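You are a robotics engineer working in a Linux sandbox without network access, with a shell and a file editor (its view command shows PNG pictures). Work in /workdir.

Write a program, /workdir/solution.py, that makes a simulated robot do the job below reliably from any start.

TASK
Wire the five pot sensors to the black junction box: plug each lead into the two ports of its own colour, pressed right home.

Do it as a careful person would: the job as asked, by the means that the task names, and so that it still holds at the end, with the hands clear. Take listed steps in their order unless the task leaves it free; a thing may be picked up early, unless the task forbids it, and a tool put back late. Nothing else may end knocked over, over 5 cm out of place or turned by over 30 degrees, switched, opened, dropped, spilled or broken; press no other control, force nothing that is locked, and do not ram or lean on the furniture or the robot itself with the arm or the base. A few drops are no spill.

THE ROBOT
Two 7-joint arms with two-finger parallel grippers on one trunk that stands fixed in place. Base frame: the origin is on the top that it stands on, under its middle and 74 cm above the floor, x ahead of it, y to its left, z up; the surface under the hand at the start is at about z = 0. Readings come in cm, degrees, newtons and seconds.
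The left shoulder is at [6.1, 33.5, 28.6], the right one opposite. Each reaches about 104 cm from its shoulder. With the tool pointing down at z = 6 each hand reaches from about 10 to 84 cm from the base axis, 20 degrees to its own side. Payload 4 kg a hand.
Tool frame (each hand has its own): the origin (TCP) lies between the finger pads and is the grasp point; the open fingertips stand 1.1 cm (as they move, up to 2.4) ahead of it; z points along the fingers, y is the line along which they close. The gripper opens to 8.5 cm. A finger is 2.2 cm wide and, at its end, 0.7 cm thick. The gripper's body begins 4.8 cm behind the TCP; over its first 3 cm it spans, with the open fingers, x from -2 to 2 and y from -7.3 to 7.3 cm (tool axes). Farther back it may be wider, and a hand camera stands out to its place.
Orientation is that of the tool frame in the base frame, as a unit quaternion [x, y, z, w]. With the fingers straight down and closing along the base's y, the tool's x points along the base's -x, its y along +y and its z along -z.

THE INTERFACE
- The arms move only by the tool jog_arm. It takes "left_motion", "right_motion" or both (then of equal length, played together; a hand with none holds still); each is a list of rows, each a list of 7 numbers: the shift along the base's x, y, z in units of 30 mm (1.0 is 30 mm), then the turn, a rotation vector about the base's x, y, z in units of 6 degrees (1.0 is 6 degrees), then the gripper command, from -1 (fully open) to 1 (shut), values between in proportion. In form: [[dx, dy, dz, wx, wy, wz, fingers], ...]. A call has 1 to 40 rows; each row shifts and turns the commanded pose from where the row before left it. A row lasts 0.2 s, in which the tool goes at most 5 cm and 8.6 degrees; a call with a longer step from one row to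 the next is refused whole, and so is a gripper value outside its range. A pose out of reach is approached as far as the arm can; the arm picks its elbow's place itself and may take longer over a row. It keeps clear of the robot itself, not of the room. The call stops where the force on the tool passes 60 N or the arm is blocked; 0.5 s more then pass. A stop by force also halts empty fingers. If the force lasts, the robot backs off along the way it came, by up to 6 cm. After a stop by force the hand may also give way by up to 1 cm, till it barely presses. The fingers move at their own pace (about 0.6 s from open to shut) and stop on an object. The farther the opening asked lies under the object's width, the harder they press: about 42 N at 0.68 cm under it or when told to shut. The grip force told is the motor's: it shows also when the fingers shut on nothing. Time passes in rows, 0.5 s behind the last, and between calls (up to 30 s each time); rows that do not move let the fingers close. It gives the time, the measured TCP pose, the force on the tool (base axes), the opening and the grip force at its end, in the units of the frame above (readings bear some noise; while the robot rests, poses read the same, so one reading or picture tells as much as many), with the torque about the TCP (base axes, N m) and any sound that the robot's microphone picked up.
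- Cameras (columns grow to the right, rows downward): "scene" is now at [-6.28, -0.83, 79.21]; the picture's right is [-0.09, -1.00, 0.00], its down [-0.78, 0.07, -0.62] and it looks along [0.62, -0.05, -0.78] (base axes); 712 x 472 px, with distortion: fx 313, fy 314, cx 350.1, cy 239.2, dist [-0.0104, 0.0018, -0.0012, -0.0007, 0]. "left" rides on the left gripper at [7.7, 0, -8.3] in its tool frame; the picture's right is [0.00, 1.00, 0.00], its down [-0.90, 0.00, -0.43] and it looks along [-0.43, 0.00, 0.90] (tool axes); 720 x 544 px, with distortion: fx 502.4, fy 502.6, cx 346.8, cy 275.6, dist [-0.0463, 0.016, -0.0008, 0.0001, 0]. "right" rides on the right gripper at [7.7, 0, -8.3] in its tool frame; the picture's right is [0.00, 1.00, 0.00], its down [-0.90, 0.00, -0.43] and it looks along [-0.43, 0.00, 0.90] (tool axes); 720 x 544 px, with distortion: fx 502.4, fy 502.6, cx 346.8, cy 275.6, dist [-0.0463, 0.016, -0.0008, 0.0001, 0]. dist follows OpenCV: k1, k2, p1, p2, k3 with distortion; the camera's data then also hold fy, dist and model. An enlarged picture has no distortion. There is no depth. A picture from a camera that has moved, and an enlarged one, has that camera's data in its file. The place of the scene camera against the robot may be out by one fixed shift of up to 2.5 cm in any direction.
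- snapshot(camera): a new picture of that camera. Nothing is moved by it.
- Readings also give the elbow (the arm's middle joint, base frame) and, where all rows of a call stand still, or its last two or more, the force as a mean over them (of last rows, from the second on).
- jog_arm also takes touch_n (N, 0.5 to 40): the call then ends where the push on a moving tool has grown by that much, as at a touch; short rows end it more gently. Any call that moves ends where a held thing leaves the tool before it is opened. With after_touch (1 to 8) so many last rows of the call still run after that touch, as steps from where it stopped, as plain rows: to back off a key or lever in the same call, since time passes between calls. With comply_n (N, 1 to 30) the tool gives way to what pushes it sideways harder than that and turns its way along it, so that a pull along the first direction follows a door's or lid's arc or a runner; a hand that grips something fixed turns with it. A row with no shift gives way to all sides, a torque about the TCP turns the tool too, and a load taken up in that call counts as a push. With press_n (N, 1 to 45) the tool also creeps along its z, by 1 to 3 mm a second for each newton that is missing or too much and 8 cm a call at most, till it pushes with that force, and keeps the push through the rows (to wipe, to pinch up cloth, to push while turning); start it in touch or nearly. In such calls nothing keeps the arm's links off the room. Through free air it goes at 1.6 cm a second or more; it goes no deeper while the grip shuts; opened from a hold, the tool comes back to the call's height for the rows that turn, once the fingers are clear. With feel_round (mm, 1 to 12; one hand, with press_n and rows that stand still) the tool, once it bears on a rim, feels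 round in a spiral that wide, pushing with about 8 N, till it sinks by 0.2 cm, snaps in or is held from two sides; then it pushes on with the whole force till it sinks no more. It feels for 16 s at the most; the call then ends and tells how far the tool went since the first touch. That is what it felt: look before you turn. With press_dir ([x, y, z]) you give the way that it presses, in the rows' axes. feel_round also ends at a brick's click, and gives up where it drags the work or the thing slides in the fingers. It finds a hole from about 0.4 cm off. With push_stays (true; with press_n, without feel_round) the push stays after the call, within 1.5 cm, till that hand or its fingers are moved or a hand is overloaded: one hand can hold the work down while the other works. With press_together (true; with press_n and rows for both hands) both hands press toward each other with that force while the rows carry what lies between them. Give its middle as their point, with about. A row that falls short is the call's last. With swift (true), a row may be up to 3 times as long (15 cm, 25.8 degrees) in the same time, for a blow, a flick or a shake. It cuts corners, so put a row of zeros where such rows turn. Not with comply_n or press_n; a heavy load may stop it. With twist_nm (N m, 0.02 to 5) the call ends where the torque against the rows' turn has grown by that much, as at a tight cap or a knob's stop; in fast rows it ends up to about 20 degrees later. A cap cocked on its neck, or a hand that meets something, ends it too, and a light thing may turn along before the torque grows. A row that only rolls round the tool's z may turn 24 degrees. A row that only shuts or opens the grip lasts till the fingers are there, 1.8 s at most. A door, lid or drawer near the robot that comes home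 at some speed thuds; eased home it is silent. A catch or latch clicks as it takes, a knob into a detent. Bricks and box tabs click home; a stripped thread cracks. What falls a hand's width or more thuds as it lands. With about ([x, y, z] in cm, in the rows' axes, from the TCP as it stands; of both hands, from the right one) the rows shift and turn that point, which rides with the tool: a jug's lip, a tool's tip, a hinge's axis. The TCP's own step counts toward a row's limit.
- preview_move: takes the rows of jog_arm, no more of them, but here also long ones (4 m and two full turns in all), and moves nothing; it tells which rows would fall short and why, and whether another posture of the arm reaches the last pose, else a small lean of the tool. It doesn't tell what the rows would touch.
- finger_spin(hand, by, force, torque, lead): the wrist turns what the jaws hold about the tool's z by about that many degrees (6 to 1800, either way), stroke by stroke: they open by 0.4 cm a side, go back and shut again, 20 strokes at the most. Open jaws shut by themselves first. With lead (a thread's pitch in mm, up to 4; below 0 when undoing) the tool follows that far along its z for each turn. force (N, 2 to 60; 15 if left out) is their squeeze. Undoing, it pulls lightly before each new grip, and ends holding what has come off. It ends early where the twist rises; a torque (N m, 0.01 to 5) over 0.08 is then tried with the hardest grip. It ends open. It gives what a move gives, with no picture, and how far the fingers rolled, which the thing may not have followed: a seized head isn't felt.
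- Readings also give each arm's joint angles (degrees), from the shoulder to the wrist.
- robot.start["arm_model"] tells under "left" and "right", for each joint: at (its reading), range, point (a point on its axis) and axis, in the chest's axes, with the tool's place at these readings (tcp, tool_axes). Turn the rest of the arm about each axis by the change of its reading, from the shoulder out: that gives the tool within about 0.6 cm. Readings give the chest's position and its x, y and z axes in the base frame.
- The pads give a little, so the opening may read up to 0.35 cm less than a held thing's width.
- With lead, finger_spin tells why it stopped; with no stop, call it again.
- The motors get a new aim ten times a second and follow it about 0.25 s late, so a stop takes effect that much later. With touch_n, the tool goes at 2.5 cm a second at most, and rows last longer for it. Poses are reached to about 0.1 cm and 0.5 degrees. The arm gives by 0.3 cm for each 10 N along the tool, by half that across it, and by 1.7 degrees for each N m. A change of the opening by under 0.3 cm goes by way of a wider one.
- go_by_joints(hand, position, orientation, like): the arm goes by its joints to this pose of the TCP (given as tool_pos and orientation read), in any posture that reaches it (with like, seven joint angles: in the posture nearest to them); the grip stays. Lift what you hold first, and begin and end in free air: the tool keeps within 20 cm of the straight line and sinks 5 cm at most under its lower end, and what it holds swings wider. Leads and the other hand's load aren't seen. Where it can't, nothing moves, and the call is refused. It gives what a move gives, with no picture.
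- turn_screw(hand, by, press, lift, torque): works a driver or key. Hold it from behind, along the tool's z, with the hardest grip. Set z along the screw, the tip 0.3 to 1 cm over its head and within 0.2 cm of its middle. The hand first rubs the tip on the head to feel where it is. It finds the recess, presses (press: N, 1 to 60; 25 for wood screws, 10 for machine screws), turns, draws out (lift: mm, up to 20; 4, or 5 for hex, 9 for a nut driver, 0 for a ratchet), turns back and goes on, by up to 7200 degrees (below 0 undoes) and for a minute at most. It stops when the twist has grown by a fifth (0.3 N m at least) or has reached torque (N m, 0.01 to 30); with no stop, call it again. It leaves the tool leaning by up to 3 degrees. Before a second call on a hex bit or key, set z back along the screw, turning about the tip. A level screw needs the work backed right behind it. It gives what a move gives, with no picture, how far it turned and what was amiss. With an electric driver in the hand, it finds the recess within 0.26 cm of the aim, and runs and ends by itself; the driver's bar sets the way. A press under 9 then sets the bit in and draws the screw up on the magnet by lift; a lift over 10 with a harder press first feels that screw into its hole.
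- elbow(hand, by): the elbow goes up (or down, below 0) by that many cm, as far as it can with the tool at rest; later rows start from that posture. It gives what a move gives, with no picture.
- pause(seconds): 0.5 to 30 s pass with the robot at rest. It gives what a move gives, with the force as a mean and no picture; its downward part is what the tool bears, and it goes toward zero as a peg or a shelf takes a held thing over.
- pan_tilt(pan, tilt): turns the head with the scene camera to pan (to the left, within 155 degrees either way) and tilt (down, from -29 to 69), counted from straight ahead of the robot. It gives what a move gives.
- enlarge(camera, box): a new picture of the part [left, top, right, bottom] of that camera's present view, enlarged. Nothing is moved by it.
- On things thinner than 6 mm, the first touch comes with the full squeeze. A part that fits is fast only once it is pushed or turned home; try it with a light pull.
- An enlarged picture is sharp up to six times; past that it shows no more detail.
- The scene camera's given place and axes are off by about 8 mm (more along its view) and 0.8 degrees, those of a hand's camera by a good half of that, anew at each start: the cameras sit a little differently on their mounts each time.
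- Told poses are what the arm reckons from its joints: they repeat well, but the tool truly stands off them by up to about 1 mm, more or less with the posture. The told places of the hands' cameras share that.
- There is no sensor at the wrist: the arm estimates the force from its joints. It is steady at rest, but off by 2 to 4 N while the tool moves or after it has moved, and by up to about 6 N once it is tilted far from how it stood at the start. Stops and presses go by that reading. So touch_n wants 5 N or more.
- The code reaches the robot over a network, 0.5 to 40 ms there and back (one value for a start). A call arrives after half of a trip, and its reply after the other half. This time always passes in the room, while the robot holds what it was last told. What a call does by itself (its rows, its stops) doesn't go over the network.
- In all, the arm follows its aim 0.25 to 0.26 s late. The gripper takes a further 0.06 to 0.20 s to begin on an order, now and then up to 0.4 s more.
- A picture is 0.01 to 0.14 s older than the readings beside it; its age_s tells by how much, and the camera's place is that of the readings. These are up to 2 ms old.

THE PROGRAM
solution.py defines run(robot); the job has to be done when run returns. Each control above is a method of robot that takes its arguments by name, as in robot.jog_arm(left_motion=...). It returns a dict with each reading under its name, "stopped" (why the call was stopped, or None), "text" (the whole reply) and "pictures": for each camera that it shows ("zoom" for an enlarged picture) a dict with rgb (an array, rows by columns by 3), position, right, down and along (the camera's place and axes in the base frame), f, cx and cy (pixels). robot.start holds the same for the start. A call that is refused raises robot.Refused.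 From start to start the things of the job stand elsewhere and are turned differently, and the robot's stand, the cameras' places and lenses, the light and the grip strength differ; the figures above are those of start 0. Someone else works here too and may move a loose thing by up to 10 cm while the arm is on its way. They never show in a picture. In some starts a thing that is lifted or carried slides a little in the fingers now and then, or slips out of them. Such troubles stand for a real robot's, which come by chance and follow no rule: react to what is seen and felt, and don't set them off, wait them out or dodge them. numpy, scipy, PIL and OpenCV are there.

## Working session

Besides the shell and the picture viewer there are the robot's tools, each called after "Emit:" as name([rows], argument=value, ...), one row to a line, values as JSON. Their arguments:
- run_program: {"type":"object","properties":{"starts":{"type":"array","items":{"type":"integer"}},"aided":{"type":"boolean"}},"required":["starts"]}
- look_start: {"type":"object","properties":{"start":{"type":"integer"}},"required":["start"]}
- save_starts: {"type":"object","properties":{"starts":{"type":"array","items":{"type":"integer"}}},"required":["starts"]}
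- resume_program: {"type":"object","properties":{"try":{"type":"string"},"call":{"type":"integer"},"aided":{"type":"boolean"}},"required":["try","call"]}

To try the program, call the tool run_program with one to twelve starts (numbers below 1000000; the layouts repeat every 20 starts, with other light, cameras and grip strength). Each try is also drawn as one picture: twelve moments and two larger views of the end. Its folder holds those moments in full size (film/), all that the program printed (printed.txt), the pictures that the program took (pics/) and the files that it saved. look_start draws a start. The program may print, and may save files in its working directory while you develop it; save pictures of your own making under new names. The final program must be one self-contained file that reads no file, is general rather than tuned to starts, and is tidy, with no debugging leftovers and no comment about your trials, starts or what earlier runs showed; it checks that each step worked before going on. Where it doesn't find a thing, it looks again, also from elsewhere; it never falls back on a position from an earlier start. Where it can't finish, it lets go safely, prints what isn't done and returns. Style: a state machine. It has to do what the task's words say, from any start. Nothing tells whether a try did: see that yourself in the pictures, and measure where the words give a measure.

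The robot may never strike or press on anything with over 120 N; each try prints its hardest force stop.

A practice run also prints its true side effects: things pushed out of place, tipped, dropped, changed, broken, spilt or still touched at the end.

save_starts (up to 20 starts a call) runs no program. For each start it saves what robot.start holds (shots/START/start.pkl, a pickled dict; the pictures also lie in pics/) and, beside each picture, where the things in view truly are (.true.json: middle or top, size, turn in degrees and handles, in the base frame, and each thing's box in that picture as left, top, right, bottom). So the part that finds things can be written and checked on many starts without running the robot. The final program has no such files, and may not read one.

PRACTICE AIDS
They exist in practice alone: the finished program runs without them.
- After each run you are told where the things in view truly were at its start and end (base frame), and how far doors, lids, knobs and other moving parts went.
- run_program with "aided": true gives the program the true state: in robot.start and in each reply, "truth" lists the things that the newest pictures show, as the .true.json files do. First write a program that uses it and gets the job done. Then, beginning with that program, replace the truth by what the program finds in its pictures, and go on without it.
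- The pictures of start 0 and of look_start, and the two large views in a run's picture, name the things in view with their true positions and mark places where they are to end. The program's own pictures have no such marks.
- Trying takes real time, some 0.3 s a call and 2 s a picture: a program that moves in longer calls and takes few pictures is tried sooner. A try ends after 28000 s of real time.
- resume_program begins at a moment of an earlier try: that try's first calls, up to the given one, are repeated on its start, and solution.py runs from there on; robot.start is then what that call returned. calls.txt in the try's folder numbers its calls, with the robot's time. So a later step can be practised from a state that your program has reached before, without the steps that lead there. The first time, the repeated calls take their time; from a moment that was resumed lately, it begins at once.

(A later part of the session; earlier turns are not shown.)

View /workdir/view/a.png

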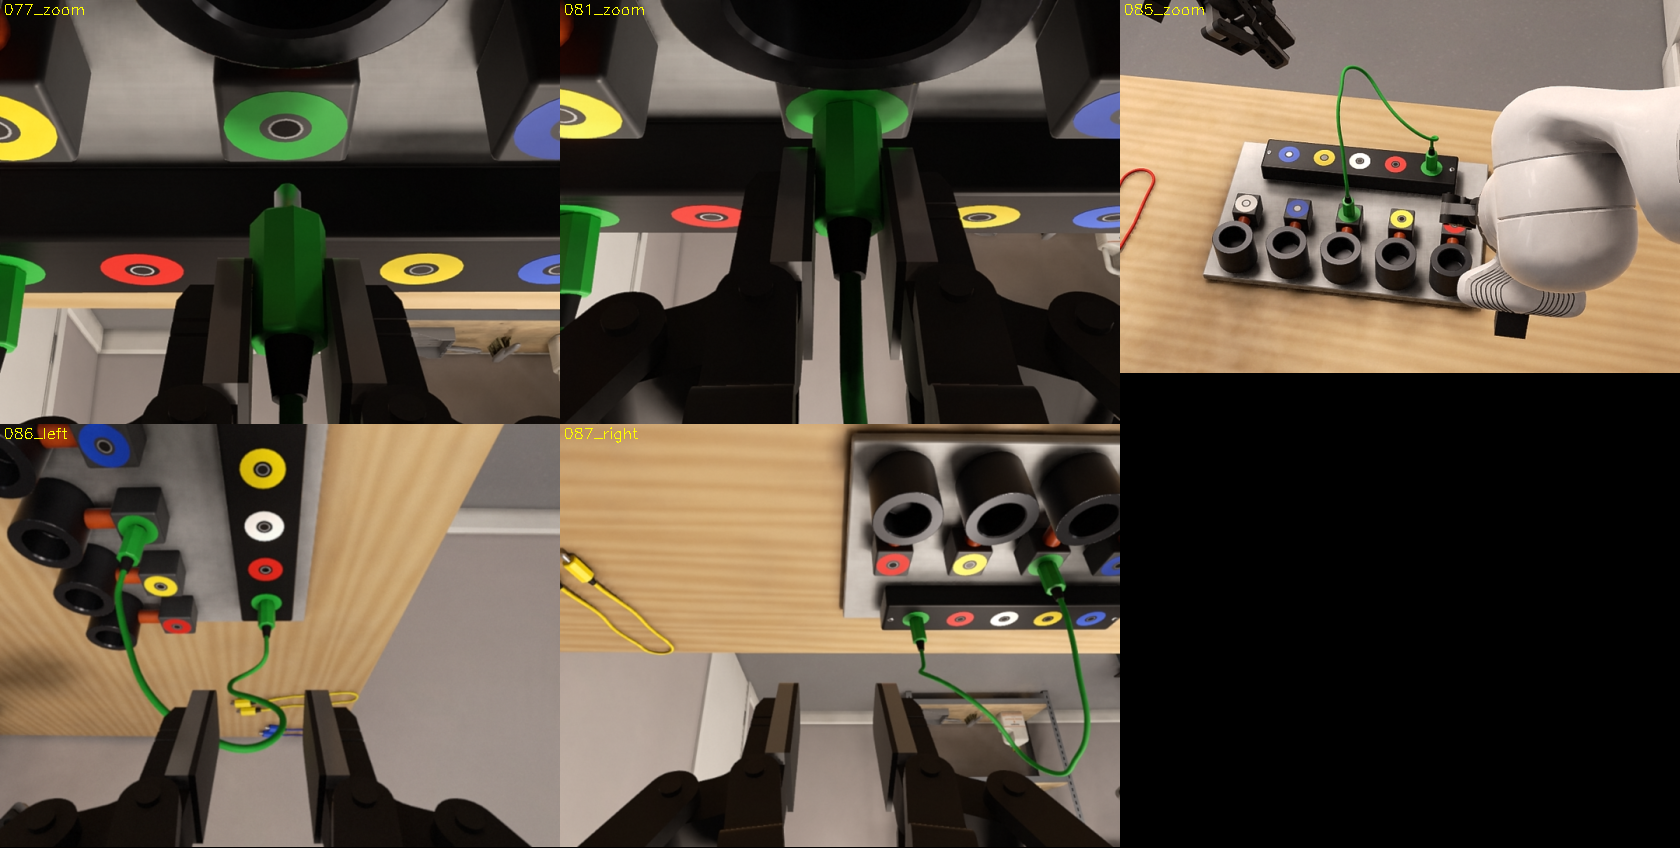

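```bash
cd /workdir; ls -la . src dev runs
```

```text
.:
total 60
drwxr-xr-x  9 agent agent  4096 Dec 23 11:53 .
drwxr-xr-x 22 root  root   4096 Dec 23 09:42 ..
drwxr-xr-x  2 agent agent  4096 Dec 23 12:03 dev
drwxr-xr-x  2 agent agent  4096 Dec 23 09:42 pics
drwxr-xr-x  9 agent agent  4096 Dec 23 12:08 runs
drwxr-xr-x 22 agent agent  4096 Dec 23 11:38 shots
-rw-r--r--  1 agent agent 16783 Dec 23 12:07 solution.py
drwxr-xr-x  2 agent agent  4096 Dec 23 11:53 src
drwxr-xr-x  3 agent agent  4096 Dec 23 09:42 start0
drwxr-xr-x  2 agent agent  4096 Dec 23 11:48 view

dev:
total 64
drwxr-xr-x 2 agent agent 4096 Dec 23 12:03 .
drwxr-xr-x 9 agent agent 4096 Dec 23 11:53 ..
-rw-r--r-- 1 agent agent 4483 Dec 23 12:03 am.py
-rw-r--r-- 1 agent agent 4085 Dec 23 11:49 ba.py
-rw-r--r-- 1 agent agent 1169 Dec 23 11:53 dbg.py
-rw-r--r-- 1 agent agent 2943 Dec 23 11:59 e1.py
-rw-r--r-- 1 agent agent 2449 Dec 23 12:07 e2.py
-rw-r--r-- 1 agent agent 2148 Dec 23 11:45 kin.py
-rw-r--r-- 1 agent agent 2033 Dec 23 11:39 lib0.py
-rw-r--r-- 1 agent agent  609 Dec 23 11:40 mont.py
-rw-r--r-- 1 agent agent  630 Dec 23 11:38 montage.py
-rw-r--r-- 1 agent agent  333 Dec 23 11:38 montage2.py
-rw-r--r-- 1 agent agent 1055 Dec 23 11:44 ortho.py
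-rw-r--r-- 1 agent agent  978 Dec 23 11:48 side.py
-rw-r--r-- 1 agent agent  913 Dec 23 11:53 t1.py

runs:
total 36
drwxr-xr-x 9 agent agent 4096 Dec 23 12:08 .
drwxr-xr-x 9 agent agent 4096 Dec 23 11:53 ..
drwxr-xr-x 4 agent agent 4096 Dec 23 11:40 002_start4
drwxr-xr-x 4 agent agent 4096 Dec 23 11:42 003_start4
drwxr-xr-x 4 agent agent 4096 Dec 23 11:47 004_start4
drwxr-xr-x 4 agent agent 4096 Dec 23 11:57 005_start4
drwxr-xr-x 4 agent agent 4096 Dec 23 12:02 006_start4
drwxr-xr-x 4 agent agent 4096 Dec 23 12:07 007_start4
drwxr-xr-x 4 agent agent 4096 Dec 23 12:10 008_start4

src:
total 20
drwxr-xr-x 2 agent agent 4096 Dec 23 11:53 .
drwxr-xr-x 9 agent agent 4096 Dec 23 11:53 ..
-rw-r--r-- 1 agent agent 1372 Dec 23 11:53 a_base.py
-rw-r--r-- 1 agent agent 3513 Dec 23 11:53 b_kin.py
-rw-r--r-- 1 agent agent 3797 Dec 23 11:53 c_rig.py
```

```bash
cd /workdir; cat src/a_base.py src/b_kin.py src/c_rig.py
```

```text
import cv2
import numpy as np
from scipy import ndimage
from scipy.optimize import least_squares
from scipy.spatial.transform import Rotation

HANDS = ("left", "right")
UP = np.array([0.0, 0.0, 1.0])


# --------------------------------------------------------------------------- geometry

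def unit(v):
    v = np.asarray(v, float)
    return v / np.linalg.norm(v, axis=-1, keepdims=True)


def turn(rotvec):
    return cv2.Rodrigues(np.asarray(rotvec, float))[0]


def rotvec(matrix):
    return Rotation.from_matrix(matrix).as_rotvec()


def heading(degrees):
    a = np.radians(degrees)
    return np.array([np.cos(a), np.sin(a), 0.0])


def bearing(v):
    return float(np.degrees(np.arctan2(v[1], v[0])))


def wrapped(degrees):
    return (degrees + 180.0) % 360.0 - 180.0


def angle_between(a, b):
    return float(np.degrees(np.arccos(np.clip(unit(a) @ unit(b), -1, 1))))


def slant(azimuth, tilt):
    """Tool axes: fingers `tilt` degrees off the vertical toward `azimuth`, camera underneath."""
    h, t = heading(azimuth), np.radians(tilt)
    z = h * np.sin(t) - UP * np.cos(t)
    x = -h * np.cos(t) - UP * np.sin(t)
    return np.column_stack([x, np.cross(z, x), z])


def blend(a, b, s):
    """The pose a share s of the way from pose a to pose b; a pose is (position, axes)."""
    return a[0] + s * (b[0] - a[0]), turn(s * rotvec(b[1] @ a[1].T)) @ a[1]


# --------------------------------------------------------------------------- arm model

class Kinematics:
    """One arm's joints: where they put the tool, and which postures reach a pose."""

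    def __init__(self, start, hand):
        model = start["arm_model"][hand]
        chest = np.array(start["chest position"])
        self.zero = np.radians(model["at"])
        self.low, self.high = np.radians(model["range"]).T
        self.points = np.array(model["point"]) + chest
        self.axes = unit(model["axis"])
        self.tcp = np.array(model["tcp"]) + chest
        self.tool = Rotation.from_matrix(np.array(model["tool_axes"]).T).as_matrix()

    def chain(self, q):
        """Tool position, tool axes, joint points and joint axes at the angles q."""
        R, t, points, axes = np.eye(3), np.zeros(3), [], []
        for point, axis, angle in zip(self.points, self.axes, q - self.zero):
            points.append(R @ point + t)
            axes.append(R @ axis)
            R = R @ turn(axis * angle)
            t = points[-1] - R @ point
        return R @ self.tcp + t, R @ self.tool, np.array(points), np.array(axes)

    def _error(self, q, pose):
        p, R, points, axes = self.chain(q)
        error = np.r_[(pose[0] - p) / 100, cv2.Rodrigues(pose[1] @ R.T)[0].ravel()]
        return error, np.vstack([np.cross(axes, p - points).T / 100, axes.T]), points, axes

    def step_to(self, q, pose):
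        """The posture after the least joint motion to a nearby pose, as jog_arm moves."""
        for _ in range(6):
            error, J, _, _ = self._error(q, pose)
            if np.linalg.norm(error) < 1e-3:
                return q
            q = q + J.T @ np.linalg.solve(J @ J.T + 1e-5 * np.eye(6), error)
        return None

    def margin(self, q):
        """Degrees left to the nearest joint limit."""
        return float(np.degrees(np.minimum(q - self.low, self.high - q).min()))

    def posture(self, pose, swivel=0.0):
        """Joint angles for a pose with the elbow up, or swung to the left by `swivel` degrees."""
        shoulder = self.points[1]
        upper, fore = np.linalg.norm(self.points[3] - shoulder), np.linalg.norm(self.points[5] - self.points[3])
        wrist = pose[0] - pose[1][:, 2] * np.linalg.norm(self.tcp - self.points[5])
        span = np.linalg.norm(wrist - shoulder)
        if not abs(upper - fore) + 5 < span < upper + fore - 0.5:
            return None
        line = (wrist - shoulder) / span
        along = (upper ** 2 - fore ** 2 + span ** 2) / (2 * span)
        out = turn(-line * np.radians(swivel)) @ unit(UP - line * line[2])
        elbow = shoulder + along * line + np.sqrt(upper ** 2 - along ** 2) * out
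        side = np.cross(line, out)
        q = np.radians([0.0, 30.0, 0.0, 90.0, 0.0, 60.0, 0.0])
        q[0] = np.radians(bearing(line)) * np.sign(self.axes[0][2])
        _, R, _, axes = self.chain(q)
        q[6] += rotvec(pose[1] @ R.T) @ axes[6]
        for _ in range(60):
            error, J, points, axes = self._error(q, pose)
            error = np.r_[error, side @ (elbow - points[3]) / 100]
            if np.linalg.norm(error) < 1e-4:
                q = (q + np.pi) % (2 * np.pi) - np.pi
                return q if self.margin(q) > 0 else None
            J = np.vstack([J, np.r_[np.cross(axes[:3], points[3] - points[:3]) @ side / 100, np.zeros(4)]])
            dq = np.linalg.solve(J.T @ J + 1e-5 * np.eye(7), J.T @ error)
            q = q + dq * min(1.0, 0.4 / np.abs(dq).max())
        return None


# --------------------------------------------------------------------------- moving

def grip_for(width):
    return float(np.clip(1 - 2 * width / 8.5, -1, 1))


class Rig:
    """The robot with its latest readings."""

    def __init__(self, robot):
        self.robot = robot
        self.reading = robot.start
        self.arm = {h: Kinematics(robot.start, h) for h in HANDS}
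        self.grip = {h: 1.0 if robot.start[h + "_finger_force"] > 5 else grip_for(self.width(h)) for h in HANDS}

    def call(self, control, **arguments):
        reply = getattr(self.robot, control)(**arguments)
        if "left_tool_pos" in reply:
            self.reading = reply
        return reply

    def pose(self, hand):
        return (np.array(self.reading[hand + "_tool_pos"], float),
                Rotation.from_quat(self.reading[hand + "_orientation"]).as_matrix())

    def joints(self, hand):
        return np.radians(self.reading[hand + "_joint angles"])

    def width(self, hand):
        return self.reading[hand + "_width"]

    def force(self, hand):
        return np.array(self.reading[hand + "_wrist_force"], float)

    def _sampled(self, ways, speed, spin):
        """Each hand's way through its poses, cut into rows of equal number that start and end gently."""
        legs = {}
        for hand, poses in ways.items():
            poses = [self.pose(hand)] + list(poses)
            lengths = [max(np.linalg.norm(b[0] - a[0]) / speed,
                           np.degrees(np.linalg.norm(rotvec(b[1] @ a[1].T))) / spin, 1e-6)
                       for a, b in zip(poses, poses[1:])]
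            legs[hand] = poses, lengths
        count = max(len(lengths) for _, lengths in legs.values())
        seconds = np.max([np.pad(lengths, (0, count - len(lengths))) for _, lengths in legs.values()], axis=0)
        marks = np.r_[0, np.cumsum(seconds)]
        rows = int(np.ceil(marks[-1] / 0.2 * 1.3))
        pace = np.minimum(1, np.minimum(np.arange(rows) + 0.5, rows - 0.5 - np.arange(rows)) / max(0.22 * rows, 0.5))
        places = np.interp(np.cumsum(pace) / pace.sum() * marks[-1], marks, np.arange(count + 1))
        sampled = {}
        for hand, (poses, _) in legs.items():
            poses = poses + [poses[-1]] * (count + 2 - len(poses))
            sampled[hand] = [poses[0]] + [blend(poses[int(s)], poses[int(s) + 1], s % 1) for s in places]
        return sampled

    def move(self, ways, speed=22.0, spin=40.0, **options):
        """Take each hand through its poses; returns why it was stopped, or None."""
        rows = {}
        for hand, poses in self._sampled(ways, speed, spin).items():
            rows[hand] = [[*map(float, (b[0] - a[0]) / 3), *map(float, np.degrees(rotvec(b[1] @ a[1].T)) / 6),
                           self.grip[hand]] for a, b in zip(poses, poses[1:])]
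        for first in range(0, len(next(iter(rows.values()))), 40):
            reply = self.call("jog_arm", **{h + "_motion": r[first:first + 40] for h, r in rows.items()}, **options)
            if reply["stopped"]:
                return reply["stopped"]
        return None

    def shift(self, hand, by, **options):
        p, R = self.pose(hand)
        return self.move({hand: [(p + by, R)]}, **options)

    def stay(self, hand, rows=1, **options):
        return self.call("jog_arm", **{hand + "_motion": [[0.0] * 6 + [self.grip[hand]]] * rows}, **options)

    def set_fingers(self, hand, width):
        self.grip[hand] = grip_for(width)
        self.stay(hand)

    def go_by_joints(self, hand, pose, q):
        return self.call("go_by_joints", hand=hand, position=[float(v) for v in pose[0]],
                         orientation=[float(v) for v in Rotation.from_matrix(pose[1]).as_quat()],
                         like=[float(v) for v in np.degrees(q)])["stopped"]
```

```bash
cd /workdir; cat dev/dbg.py dev/e1.py dev/e2.py dev/ba.py dev/ortho.py dev/mont.py
```

```text
import pickle, time
np.set_printoptions(precision=2, suppress=True, linewidth=170)
LOG=[]
_call=Rig.call
def _logged(self,control,**k):
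    t=time.time(); r=_call(self,control,**k); LOG.append((control,k,r))
    s=f"#{len(LOG)} {control} {time.time()-t:.1f}s"
    if 'left_tool_pos' in r:
        s+=f" t={r['time']}"
        for h in HANDS:
            if h+'_motion' in k or k.get('hand')==h:
                s+=f" {h[0].upper()}{r[h+'_tool_pos']} F{r[h+'_wrist_force']} w{r[h+'_width']}/{r[h+'_finger_force']} J{[round(v) for v in r[h+'_joint angles']]}"
        extra=[l for l in r['text'].split('\n') if not l.startswith(('time','left_','right_','chest','head pan','left joints','right joints','stops so'))]
        if extra: s+=' !! '+' | '.join(extra)
    print(s); return r
Rig.call=_logged
def dump(robot):
    for _,_,r in LOG:
        for p in r.get('pictures',{}).values():
            if 'rgb' in p: p['png']=cv2.imencode('.png',p['rgb'][:,:,::-1])[1].tobytes(); del p['rgb']
    pickle.dump((robot.start,LOG),open('log.pkl','wb'))
def truth(name):
    for _,_,r in LOG[::-1]:
        if r.get('truth'): return [t for t in r['truth'] if t['name']==name]

SEAT=np.array([0.62,0,1.88])
def zoom(g,cam,p,half):
    c=LOG_LAST[cam] if cam=='scene' else None
    if c is None:
        q,R=g.pose(cam); c=dict(position=q+R@[7.7,0,-8.3],right=R@[0,1,0],down=R@[-.9,0,-.43],along=R@[-.43,0,.9],f=502.4,cx=346.8,cy=275.6)
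    d=np.array(p)-c['position']; u=c['cx']+c['f']*d@c['right']/(d@c['along']); v=c['cy']+c['f']*d@c['down']/(d@c['along'])
    h=half*c['f']/(d@c['along'])
    return g.call('enlarge',camera=cam,box=[max(0,u-h*1.3),max(0,v-h),u+h*1.3,v+h])
LOG_LAST={}
def joint_to(g,h,p,R,sw=0):
    pose=(np.array(p,float),R); return g.go_by_joints(h,pose,g.arm[h].posture(pose,sw))
def low(col): return min(truth(col+' plug'),key=lambda t:t['centre'][2])

def brief(col): return [(t['centre'],t['yaw'],t['tilt']) for t in truth(col+' plug')]
def receive(g,h,col,az):
    R=slant(az,35); o='left' if h=='right' else 'right'
    g.call('pause',seconds=.5); print(brief(col))
    z=low(col)['centre'][2]
    g.shift(o,UP*(2.6-z)); print(brief(col))
    g.shift(o,-UP*.9,speed=.6); print(brief(col))
    g.call('pause',seconds=.5); print(brief(col))
    C=np.array(low(col)['centre']); p=C-R@SEAT
    for off in (R@[0,5,-8],R@[0,-5,-8],R@[0,0,-5]):
        g.move({h:[(p+off,R)]}); g.call('snapshot',camera=h); zoom(g,h,C,4); print(brief(col))
    C=np.array(low(col)['centre']); p=C-R@SEAT
    g.move({h:[(p,R)]},speed=6); zoom(g,h,C,3); print(brief(col))
    g.set_fingers(h,0); zoom(g,h,C,3); print(brief(col))
def W(p,az,t): return (np.array(p,float),slant(az,t))
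def run(robot):
    g=Rig(robot); LOG_LAST['scene']=robot.start['pictures']['scene']
    try:
        g.grip['right']=grip_for(3.2); g.grip['left']=grip_for(4)
        g.call('jog_arm',right_motion=[[0,0,0,0,0,-4,g.grip['right']]]*11,left_motion=[[0,0,0,0,0,4,g.grip['left']]]*11)
        g.call('elbow',hand='right',by=10)
        g.move({'right':[W([43.3,-21.2,10],80,0),W([43.3,-21.2,2.6],80,0)],'left':[W([33,18,18],-90,35)]}); g.set_fingers('right',0)
        g.move({'right':[W([40,-22,44],140,0),W([32,-9,43],250,0)]})
        zoom(g,'scene',[35,5,18],28)
        receive(g,'left','green',-90)
        g.move({'left':[W([32,10,20],-90,20),W([32,14,24],-90,0)],'right':[W([32,-14,24],270,-5),W([32,-3,2.7],270,0)]})
        zoom(g,'scene',[35,5,15],28)
        g.set_fingers('right',3.2)
        g.move({'right':[W([32,-12,16],270,0)]})
        zoom(g,'scene',[35,5,15],28); print(brief('green'))
        g.move({'left':[W([33,20,38],-90,0),W([36,37,40],-115,0)],'right':[W([30,-3,20],330,10),W([26,18,16],45,35)]})
        g.set_fingers('right',4)
        zoom(g,'scene',[35,25,22],28)
        receive(g,'right','green',45)
        zoom(g,'scene',[35,25,22],28)
        g.move({'left':[W([45,32,28],-100,25),W([55,18,18],-90,35)],'right':[W([33,15,20],25,35),W([38,4,18],0,35)]})
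        zoom(g,'scene',[50,10,15],25)
        g.call('snapshot',camera='left'); g.call('snapshot',camera='right')
    finally:
        dump(robot)

SEAT=np.array([0.62,0,1.88]); PIN=np.array([np.sin(np.radians(35)),0,np.cos(np.radians(35))])
def brief(col): return [(t['centre'],t['tilt']) for t in truth(col+' plug')]
def zoom(g,cam,p,half):
    q,R=g.pose(cam); c=dict(position=q+R@[7.7,0,-8.3],right=R@[0,1,0],down=R@[-.9,0,-.43],along=R@[-.43,0,.9],f=502.4,cx=346.8,cy=275.6)
    d=np.array(p)-c['position']; u=c['cx']+c['f']*d@c['right']/(d@c['along']); v=c['cy']+c['f']*d@c['down']/(d@c['along'])
    h=half*c['f']/(d@c['along'])
    return g.call('enlarge',camera=cam,box=[max(0,u-h*1.3),max(0,v-h),min(720,u+h*1.3),min(544,v+h)])
def run(robot):
    if 'arm_model' not in robot.start: robot.start['arm_model']=pickle.loads(AM)
    g=Rig(robot)
    try:
        P=np.array([59.58,3.57,3.79]); R=slant(-90,35); base=P-R@(SEAT+2.3*PIN)
        g.move({'left':[(base+UP*4,R),(base+UP*1.5,R)],'right':[(np.array([42,6,16.]),slant(0,35))]})
        print(robot.start.keys())
        def pull():
            for i in range(3):
                g.shift('left',UP*1.,speed=3); print(g.pose('left')[0]-base,brief('green'))
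                if g.pose('left')[0][2]-base[2]>.2: break
        g.move({'left':[(base+[0,.17,.3],R)]},speed=5); print(g.pose('left')[0]-base)
        g.stay('left',5,press_n=22,press_dir=[0,0,-1]); print(g.pose('left')[0]-base,brief('green'))
        pull()
        g.move({'left':[(base+UP*1.,R),(base+[.25,.25,.2],R)]},speed=5); print(g.pose('left')[0]-base)
        g.stay('left',3,press_n=22,press_dir=[0,0,-1],feel_round=5); print(g.pose('left')[0]-base,brief('green'))
        g.set_fingers('left',2.6)
        g.move({'left':[(base-R[:,2]*6,R),(base+[0,18,14],R)]}); print(brief('green'))
        P=np.array([50.64,12.85,3.99]); R=slant(0,35); base=P-np.array([.48+.4,.05,-1.95-2.27])
        g.move({'right':[(base+UP*6,R),(base+UP*1.5,R)]})
        zoom(g,'right',P+UP*2,4); print(brief('green'))
        g.move({'right':[(base+[0,0,.2],R)]},speed=5); print(g.pose('right')[0]-base)
        g.stay('right',3,press_n=25,press_dir=[0,0,-1],feel_round=5); print(g.pose('right')[0]-base,brief('green'))
        zoom(g,'right',P+UP*2,4)
        g.set_fingers('right',2.6)
        g.move({'right':[(base-R[:,2]*6,R),(base+[-12,-18,14],R)]}); print(brief('green'))
        g.call('enlarge',camera='scene',box=[260,130,460,280]); g.call('snapshot',camera='left'); g.call('snapshot',camera='right');print(truth('green lead'),brief('green'))
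    finally:
        dump(robot)
import sys; sys.path.insert(0,'dev')
from ortho import *
from scipy.spatial.transform import Rotation as Rot
from scipy.optimize import least_squares
from scipy.ndimage import map_coordinates
np.set_printoptions(precision=3, suppress=True, linewidth=160)
def disc(c,P,lo=.6,hi=1.8):
    a=np.linspace(0,2*np.pi,48,endpoint=False); r=np.arange(lo,hi,.02); u=np.stack([np.cos(a),np.sin(a),0*a],1)
    uv=project(c,P+u[:,None]*r[None,:,None])
    if uv.min()<0 or uv[...,0].max()>719 or uv[...,1].max()>543: return None
    v=map_coordinates(c['rgb'].max(2).astype(float),[uv[...,1],uv[...,0]],order=1)
    g=v[:,:-4]-v[:,4:]; k=g.argmax(1); g0=g.max(1)
    w=np.clip(g-.5*g0[:,None],0,None)*(abs(np.arange(g.shape[1])-k[:,None])<8); rr=(w*r[2:-2]).sum(1)/(w.sum(1)+1e-9)
    pts=u[:,:2]*rr[:,None]
    s=least_squares(lambda x:np.linalg.norm(pts-x[:2],axis=1)-x[2],[0,0,1.15],loss='cauchy',f_scale=.03)
    return P+[s.x[0],s.x[1],0],s.x[2],(abs(s.fun)<.05).mean()
if __name__=='__main__':
  L=pickle.load(open('runs/004_start4/log.pkl','rb'))
  V=[(k['camera'],r['pictures'][k['camera']]) for n,k,r in L if n=='snapshot'][:13]
  Rb=Rot.from_euler('z',1,degrees=True).as_matrix()
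  loc=np.array([[0,y,3.4] for y in (13,6.5,0,-6.5,-13)]+[[8,y,3.4] for y in (9.4,4.7,0,-4.7,-9.4)],float)
  # first guess from colour blobs of the first view
  c=V[0][1]; m=(c['rgb'].max(2).astype(int)-c['rgb'].min(2)>60)&(c['rgb'][...,1]>c['rgb'][...,0])&(c['rgb'][...,1]>c['rgb'][...,2])
  n,l,st,ce=cv2.connectedComponentsWithStats(m.astype(np.uint8))
  G=[]
  for i in range(1,n):
    if st[i,4]>300:
        d=c['along']+c['right']*(ce[i,0]-c['cx'])/c['f']+c['down']*(ce[i,1]-c['cy'])/c['f']; G.append(Rb.T@(c['position']+d*(3.4-c['position'][2])/d[2]-[52.5,12.8,0]))
  print(G); loc[:5,0]=-1.9; loc[5:,0]=7.07; loc[:5,2]=4; loc[5:,2]=3.8
  X=loc@Rb.T+[52.5,12.8,0]; cal={'left':np.array([ 0.543,  0.072,  0.278,  0.008, -0.007,  0.006]),'right':np.array([-0.263, -0.088, -1.4  , -0.005,  0.006,  0.003])}
  def fix(c,k):
    A=np.column_stack([c['right'],c['down'],c['along']]); d=dict(c); d['position']=c['position']+A@k[:3]; A=A@Rot.from_rotvec(k[3:]).as_matrix(); d['right'],d['down'],d['along']=A.T; return d
  for it in range(2):
    obs=[]
    for vi,(h,c) in enumerate(V):
        cc=fix(c,cal[h])
        for j in range(10):
            o=disc(cc,X[j],*((.55,1.9) if it==0 else (.8,1.55)))
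            if o is not None: o=disc(cc,o[0],.85,1.5)
            if o is not None and o[2]>.8: obs.append((vi,j,project(cc,o[0]),o[1]))
    def res(x):
        cs=[fix(c,x[30:36] if h=='left' else x[36:]) for h,c in V]
        return np.concatenate([project(cs[vi],x[:30].reshape(10,3)[j])-uv for vi,j,uv,_ in obs]+[x[30:]*np.tile([1,1,1,50,50,50],2)])
    s=least_squares(res,np.r_[X.ravel(),cal['left'],cal['right']],loss='soft_l1'); X=s.x[:30].reshape(10,3); cal={'left':s.x[30:36],'right':s.x[36:]}
    print(len(obs),'rms',np.sqrt((s.fun**2).mean()),'rad',np.median([o[3] for o in obs]))
  print(X,cal,np.linalg.norm(np.diff(X,axis=0),axis=1),np.linalg.norm(X[2,:2]-X[7,:2]))

  L=pickle.load(open('runs/002_start4/log.pkl','rb')); c=fix(L[2][2]['pictures']['zoom'],cal['right'])
  a=np.radians(80); d=np.array([np.cos(a),np.sin(a),0]); n=np.array([d[1],-d[0],0])
  T,S=np.meshgrid(np.arange(-1.5,1.5,.005),np.arange(-3,3,.005),indexing='ij'); out=[]
  for p in ([39.4,-20.4,.7],):
    uv=project(c,p+S[...,None]*d+T[...,None]*n).astype(np.float32); im=cv2.remap(c['rgb'][:,:,::-1],uv[...,0],uv[...,1],cv2.INTER_CUBIC)
    for x in range(0,1200,100): cv2.line(im,(x,0),(x,600),(255,255,0),1); cv2.putText(im,str(x/200-3),(x,12),0,.4,(0,0,255))
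    for x in range(0,600,100): cv2.line(im,(0,x),(1200,x),(255,255,0),1)
    out.append(im)
  c=fix(V[0][1],cal['left']); T,S=np.meshgrid(np.arange(-2,2,1/150),np.arange(-2,2,1/150),indexing='ij')
  uv=project(c,X[2]+np.stack([T,S,0*S],-1)).astype(np.float32); im=cv2.remap(c['rgb'][:,:,::-1],uv[...,0],uv[...,1],cv2.INTER_CUBIC)
  for x in range(0,600,75): cv2.line(im,(x,0),(x,600),(255,255,0),1)
  cv2.imwrite('view/a.png',np.hstack(out+[im[:600]]))
import pickle,cv2,numpy as np
def project(c,P):
    d=np.asarray(P,float)-c['position']; z=d@c['along']; x=d@c['right']/z; y=d@c['down']/z
    if c.get('dist') is not None:
        k1,k2,p1,p2,k3=c['dist']; r2=x*x+y*y; g=1+r2*(k1+r2*(k2+r2*k3))
        x,y=x*g+2*p1*x*y+p2*(r2+2*x*x), y*g+p1*(r2+2*y*y)+2*p2*x*y
    return np.stack([c['cx']+c['f']*x,c['cy']+c.get('fy',c['f'])*y],-1)
if __name__=='__main__':
    ims=[]
    for s in range(20):
        c=pickle.load(open(f'shots/{s}/start.pkl','rb'))['pictures']['scene']
        X,Y=np.meshgrid(np.arange(95,-5,-.5),np.arange(95,-95,-.5),indexing='ij')
        uv=project(c,np.stack([X,Y,0*X],-1)).astype(np.float32)
        im=cv2.remap(c['rgb'][:,:,::-1],uv[...,0],uv[...,1],cv2.INTER_LINEAR)
        for y in (-50,-60,-70): cv2.line(im,(int((95-y)*2),0),(int((95-y)*2),200),(255,255,0),1)
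        cv2.line(im,(0,50),(380,50),(255,255,0),1)
        cv2.putText(im,str(s),(5,25),0,.8,(0,255,255),2); ims.append(im)
    cv2.imwrite('view/a.png',np.vstack([np.hstack(ims[i:i+4]) for i in range(0,20,4)]))
import sys,cv2,numpy as np
# mont.py out cols width files...
out,cols,w=sys.argv[1],int(sys.argv[2]),int(sys.argv[3]); ims=[]
for f in sys.argv[4:]:
    im=cv2.imread(f); im=cv2.resize(im,(w,int(im.shape[0]*w/im.shape[1])),interpolation=cv2.INTER_AREA if w<im.shape[1] else cv2.INTER_CUBIC)
    cv2.putText(im,f.split('/')[-1][:-4],(3,14),0,.5,(0,255,255),1); ims.append(im)
h=max(i.shape[0] for i in ims); ims=[np.pad(i,((0,h-i.shape[0]),(0,0),(0,0))) for i in ims]
while len(ims)%cols: ims.append(np.zeros_like(ims[0]))
cv2.imwrite(out,np.vstack([np.hstack(ims[i:i+cols]) for i in range(0,len(ims),cols)]))
```

```bash
cd /workdir; python dev/ortho.py; cat shots/3/pics/000_scene.true.json | head -150; ls shots/3/pics; ls runs/008_start4 runs/008_start4/pics runs/008_start4/film
```

```text
{"time_s": 0.0, "things": [{"name": "red lead", "centre": [48.9, 36.0, 0.3], "corners": [[40.2, 38.6, 0.7], [39.9, 34.7, 0.7], [56.2, 33.7, 0.2], [56.7, 36.6, 0.2]], "top_z": 0.7, "box": [196, 228, 228, 276]}, {"name": "red plug", "centre": [37.8, 34.8, 0.7], "size": [1.4, 1.4, 4.6], "yaw": 87.0, "tilt": 90, "foot_top_z": [0.0, 1.4], "box": [204, 276, 212, 292]}, {"name": "red plug", "centre": [38.1, 38.8, 0.7], "size": [1.4, 1.4, 4.6], "yaw": 88.0, "tilt": 90, "foot_top_z": [0.0, 1.4], "box": [189, 276, 198, 291]}, {"name": "yellow lead", "centre": [61.2, -30.2, 0.3], "corners": [[66.9, -25.1, 0.2], [52.6, -32.8, 0.7], [54.6, -36.3, 0.7], [68.4, -27.9, 0.2]], "top_z": 0.7, "box": [415, 196, 459, 234]}, {"name": "yellow plug", "centre": [52.8, -37.3, 0.7], "size": [1.4, 1.4, 4.6],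 "yaw": 122.0, "tilt": 90, "foot_top_z": [0.0, 1.4], "box": [458, 228, 469, 239]}, {"name": "yellow plug", "centre": [50.8, -33.9, 0.7], "size": [1.4, 1.4, 4.6], "yaw": 125.0, "tilt": 90, "foot_top_z": [0.0, 1.4], "box": [448, 233, 459, 245]}, {"name": "green lead", "centre": [46.1, -35.3, 0.3], "corners": [[49.8, -27.4, 0.7], [40.5, -40.4, 0.2], [42.9, -42.1, 0.2], [53.3, -29.5, 0.7]], "top_z": 0.7, "box": [434, 233, 490, 271]}, {"name": "green plug", "centre": [50.9, -25.7, 0.7], "size": [1.4, 1.4, 4.6], "yaw": -29.0, "tilt": 90, "foot_top_z": [0.0, 1.4], "box": [419, 236, 434, 243]}, {"name": "green plug", "centre": [54.3, -27.7, 0.7], "size": [1.4, 1.4, 4.6], "yaw": -28.0, "tilt": 90, "foot_top_z": [0.0, 1.4], "box": [424, 227, 439, 234]}, {"name": "blue lead", "centre": [64.2, -52.5, 0.3], "corners": [[56.3, -48.1, 0.7], [55.2, -51.9, 0.7], [70.8, -56.0, 0.2], [72.0, -53.0, 0.2]], "top_z": 0.7, "box": [494, 187, 511, 226]}, {"name": "blue plug", "centre": [53.2, -51.4, 0.7], "size": [1.4, 1.4, 4.6], "yaw": 76.0, "tilt": 90, "foot_top_z": [0.0, 1.4], "box": [507, 226, 513, 238]}, {"name": "blue plug", "centre": [54.3, -47.5, 0.7], "size": [1.4, 1.4, 4.6], "yaw": 76.0, "tilt": 90, "foot_top_z": [0.0, 1.4], "box": [493, 222, 499, 235]}, {"name": "white lead", "centre": [57.8, 40.5, 0.3], "corners": [[51.0, 46.4, 0.7], [49.1, 42.9, 0.7], [63.5, 35.8, 0.2], [65.0, 38.8, 0.2]], "top_z": 0.7, "box": [179, 208, 226, 250]}, {"name": "white plug", "centre": [47.3, 43.9, 0.7], "size": [1.4, 1.4, 4.6], "yaw": 63.0, "tilt": 90, "foot_top_z": [0.0, 1.4], "box": [177, 249, 191, 262]}, {"name": "white plug", "centre": [49.2, 47.4, 0.7], "size": [1.4, 1.4, 4.6], "yaw": 63.0, "tilt": 90, "foot_top_z": [0.0, 1.4], "box": [167, 244, 180, 256]}, {"name": "sensor bar", "centre": [52.7, 5.2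, 2.7], "size": [33.0, 22.0, 5.4], "yaw": 82.0, "tilt": 0, "foot_top_z": [0.0, 5.4], "box": [256, 203, 379, 275]}]}000_left.json
000_left.png
000_left.true.json
000_right.json
000_right.png
000_right.true.json
000_scene.json
000_scene.png
000_scene.true.json
runs/008_start4:
calls.txt
film
film.png
log.pkl
pics
printed.txt
solution.py

runs/008_start4/film:
00_58s.png
01_58s.png
02_63s.png
03_63s.png
04_69s.png
05_69s.png
06_75s.png
07_75s.png
08_80s.png
09_80s.png
10_83s.png
11_83s.png

runs/008_start4/pics:
064_right.json
064_right.png
077_zoom.json
077_zoom.png
081_zoom.json
081_zoom.png
085_zoom.json
085_zoom.png
086_left.json
086_left.png
087_right.json
087_right.png
```

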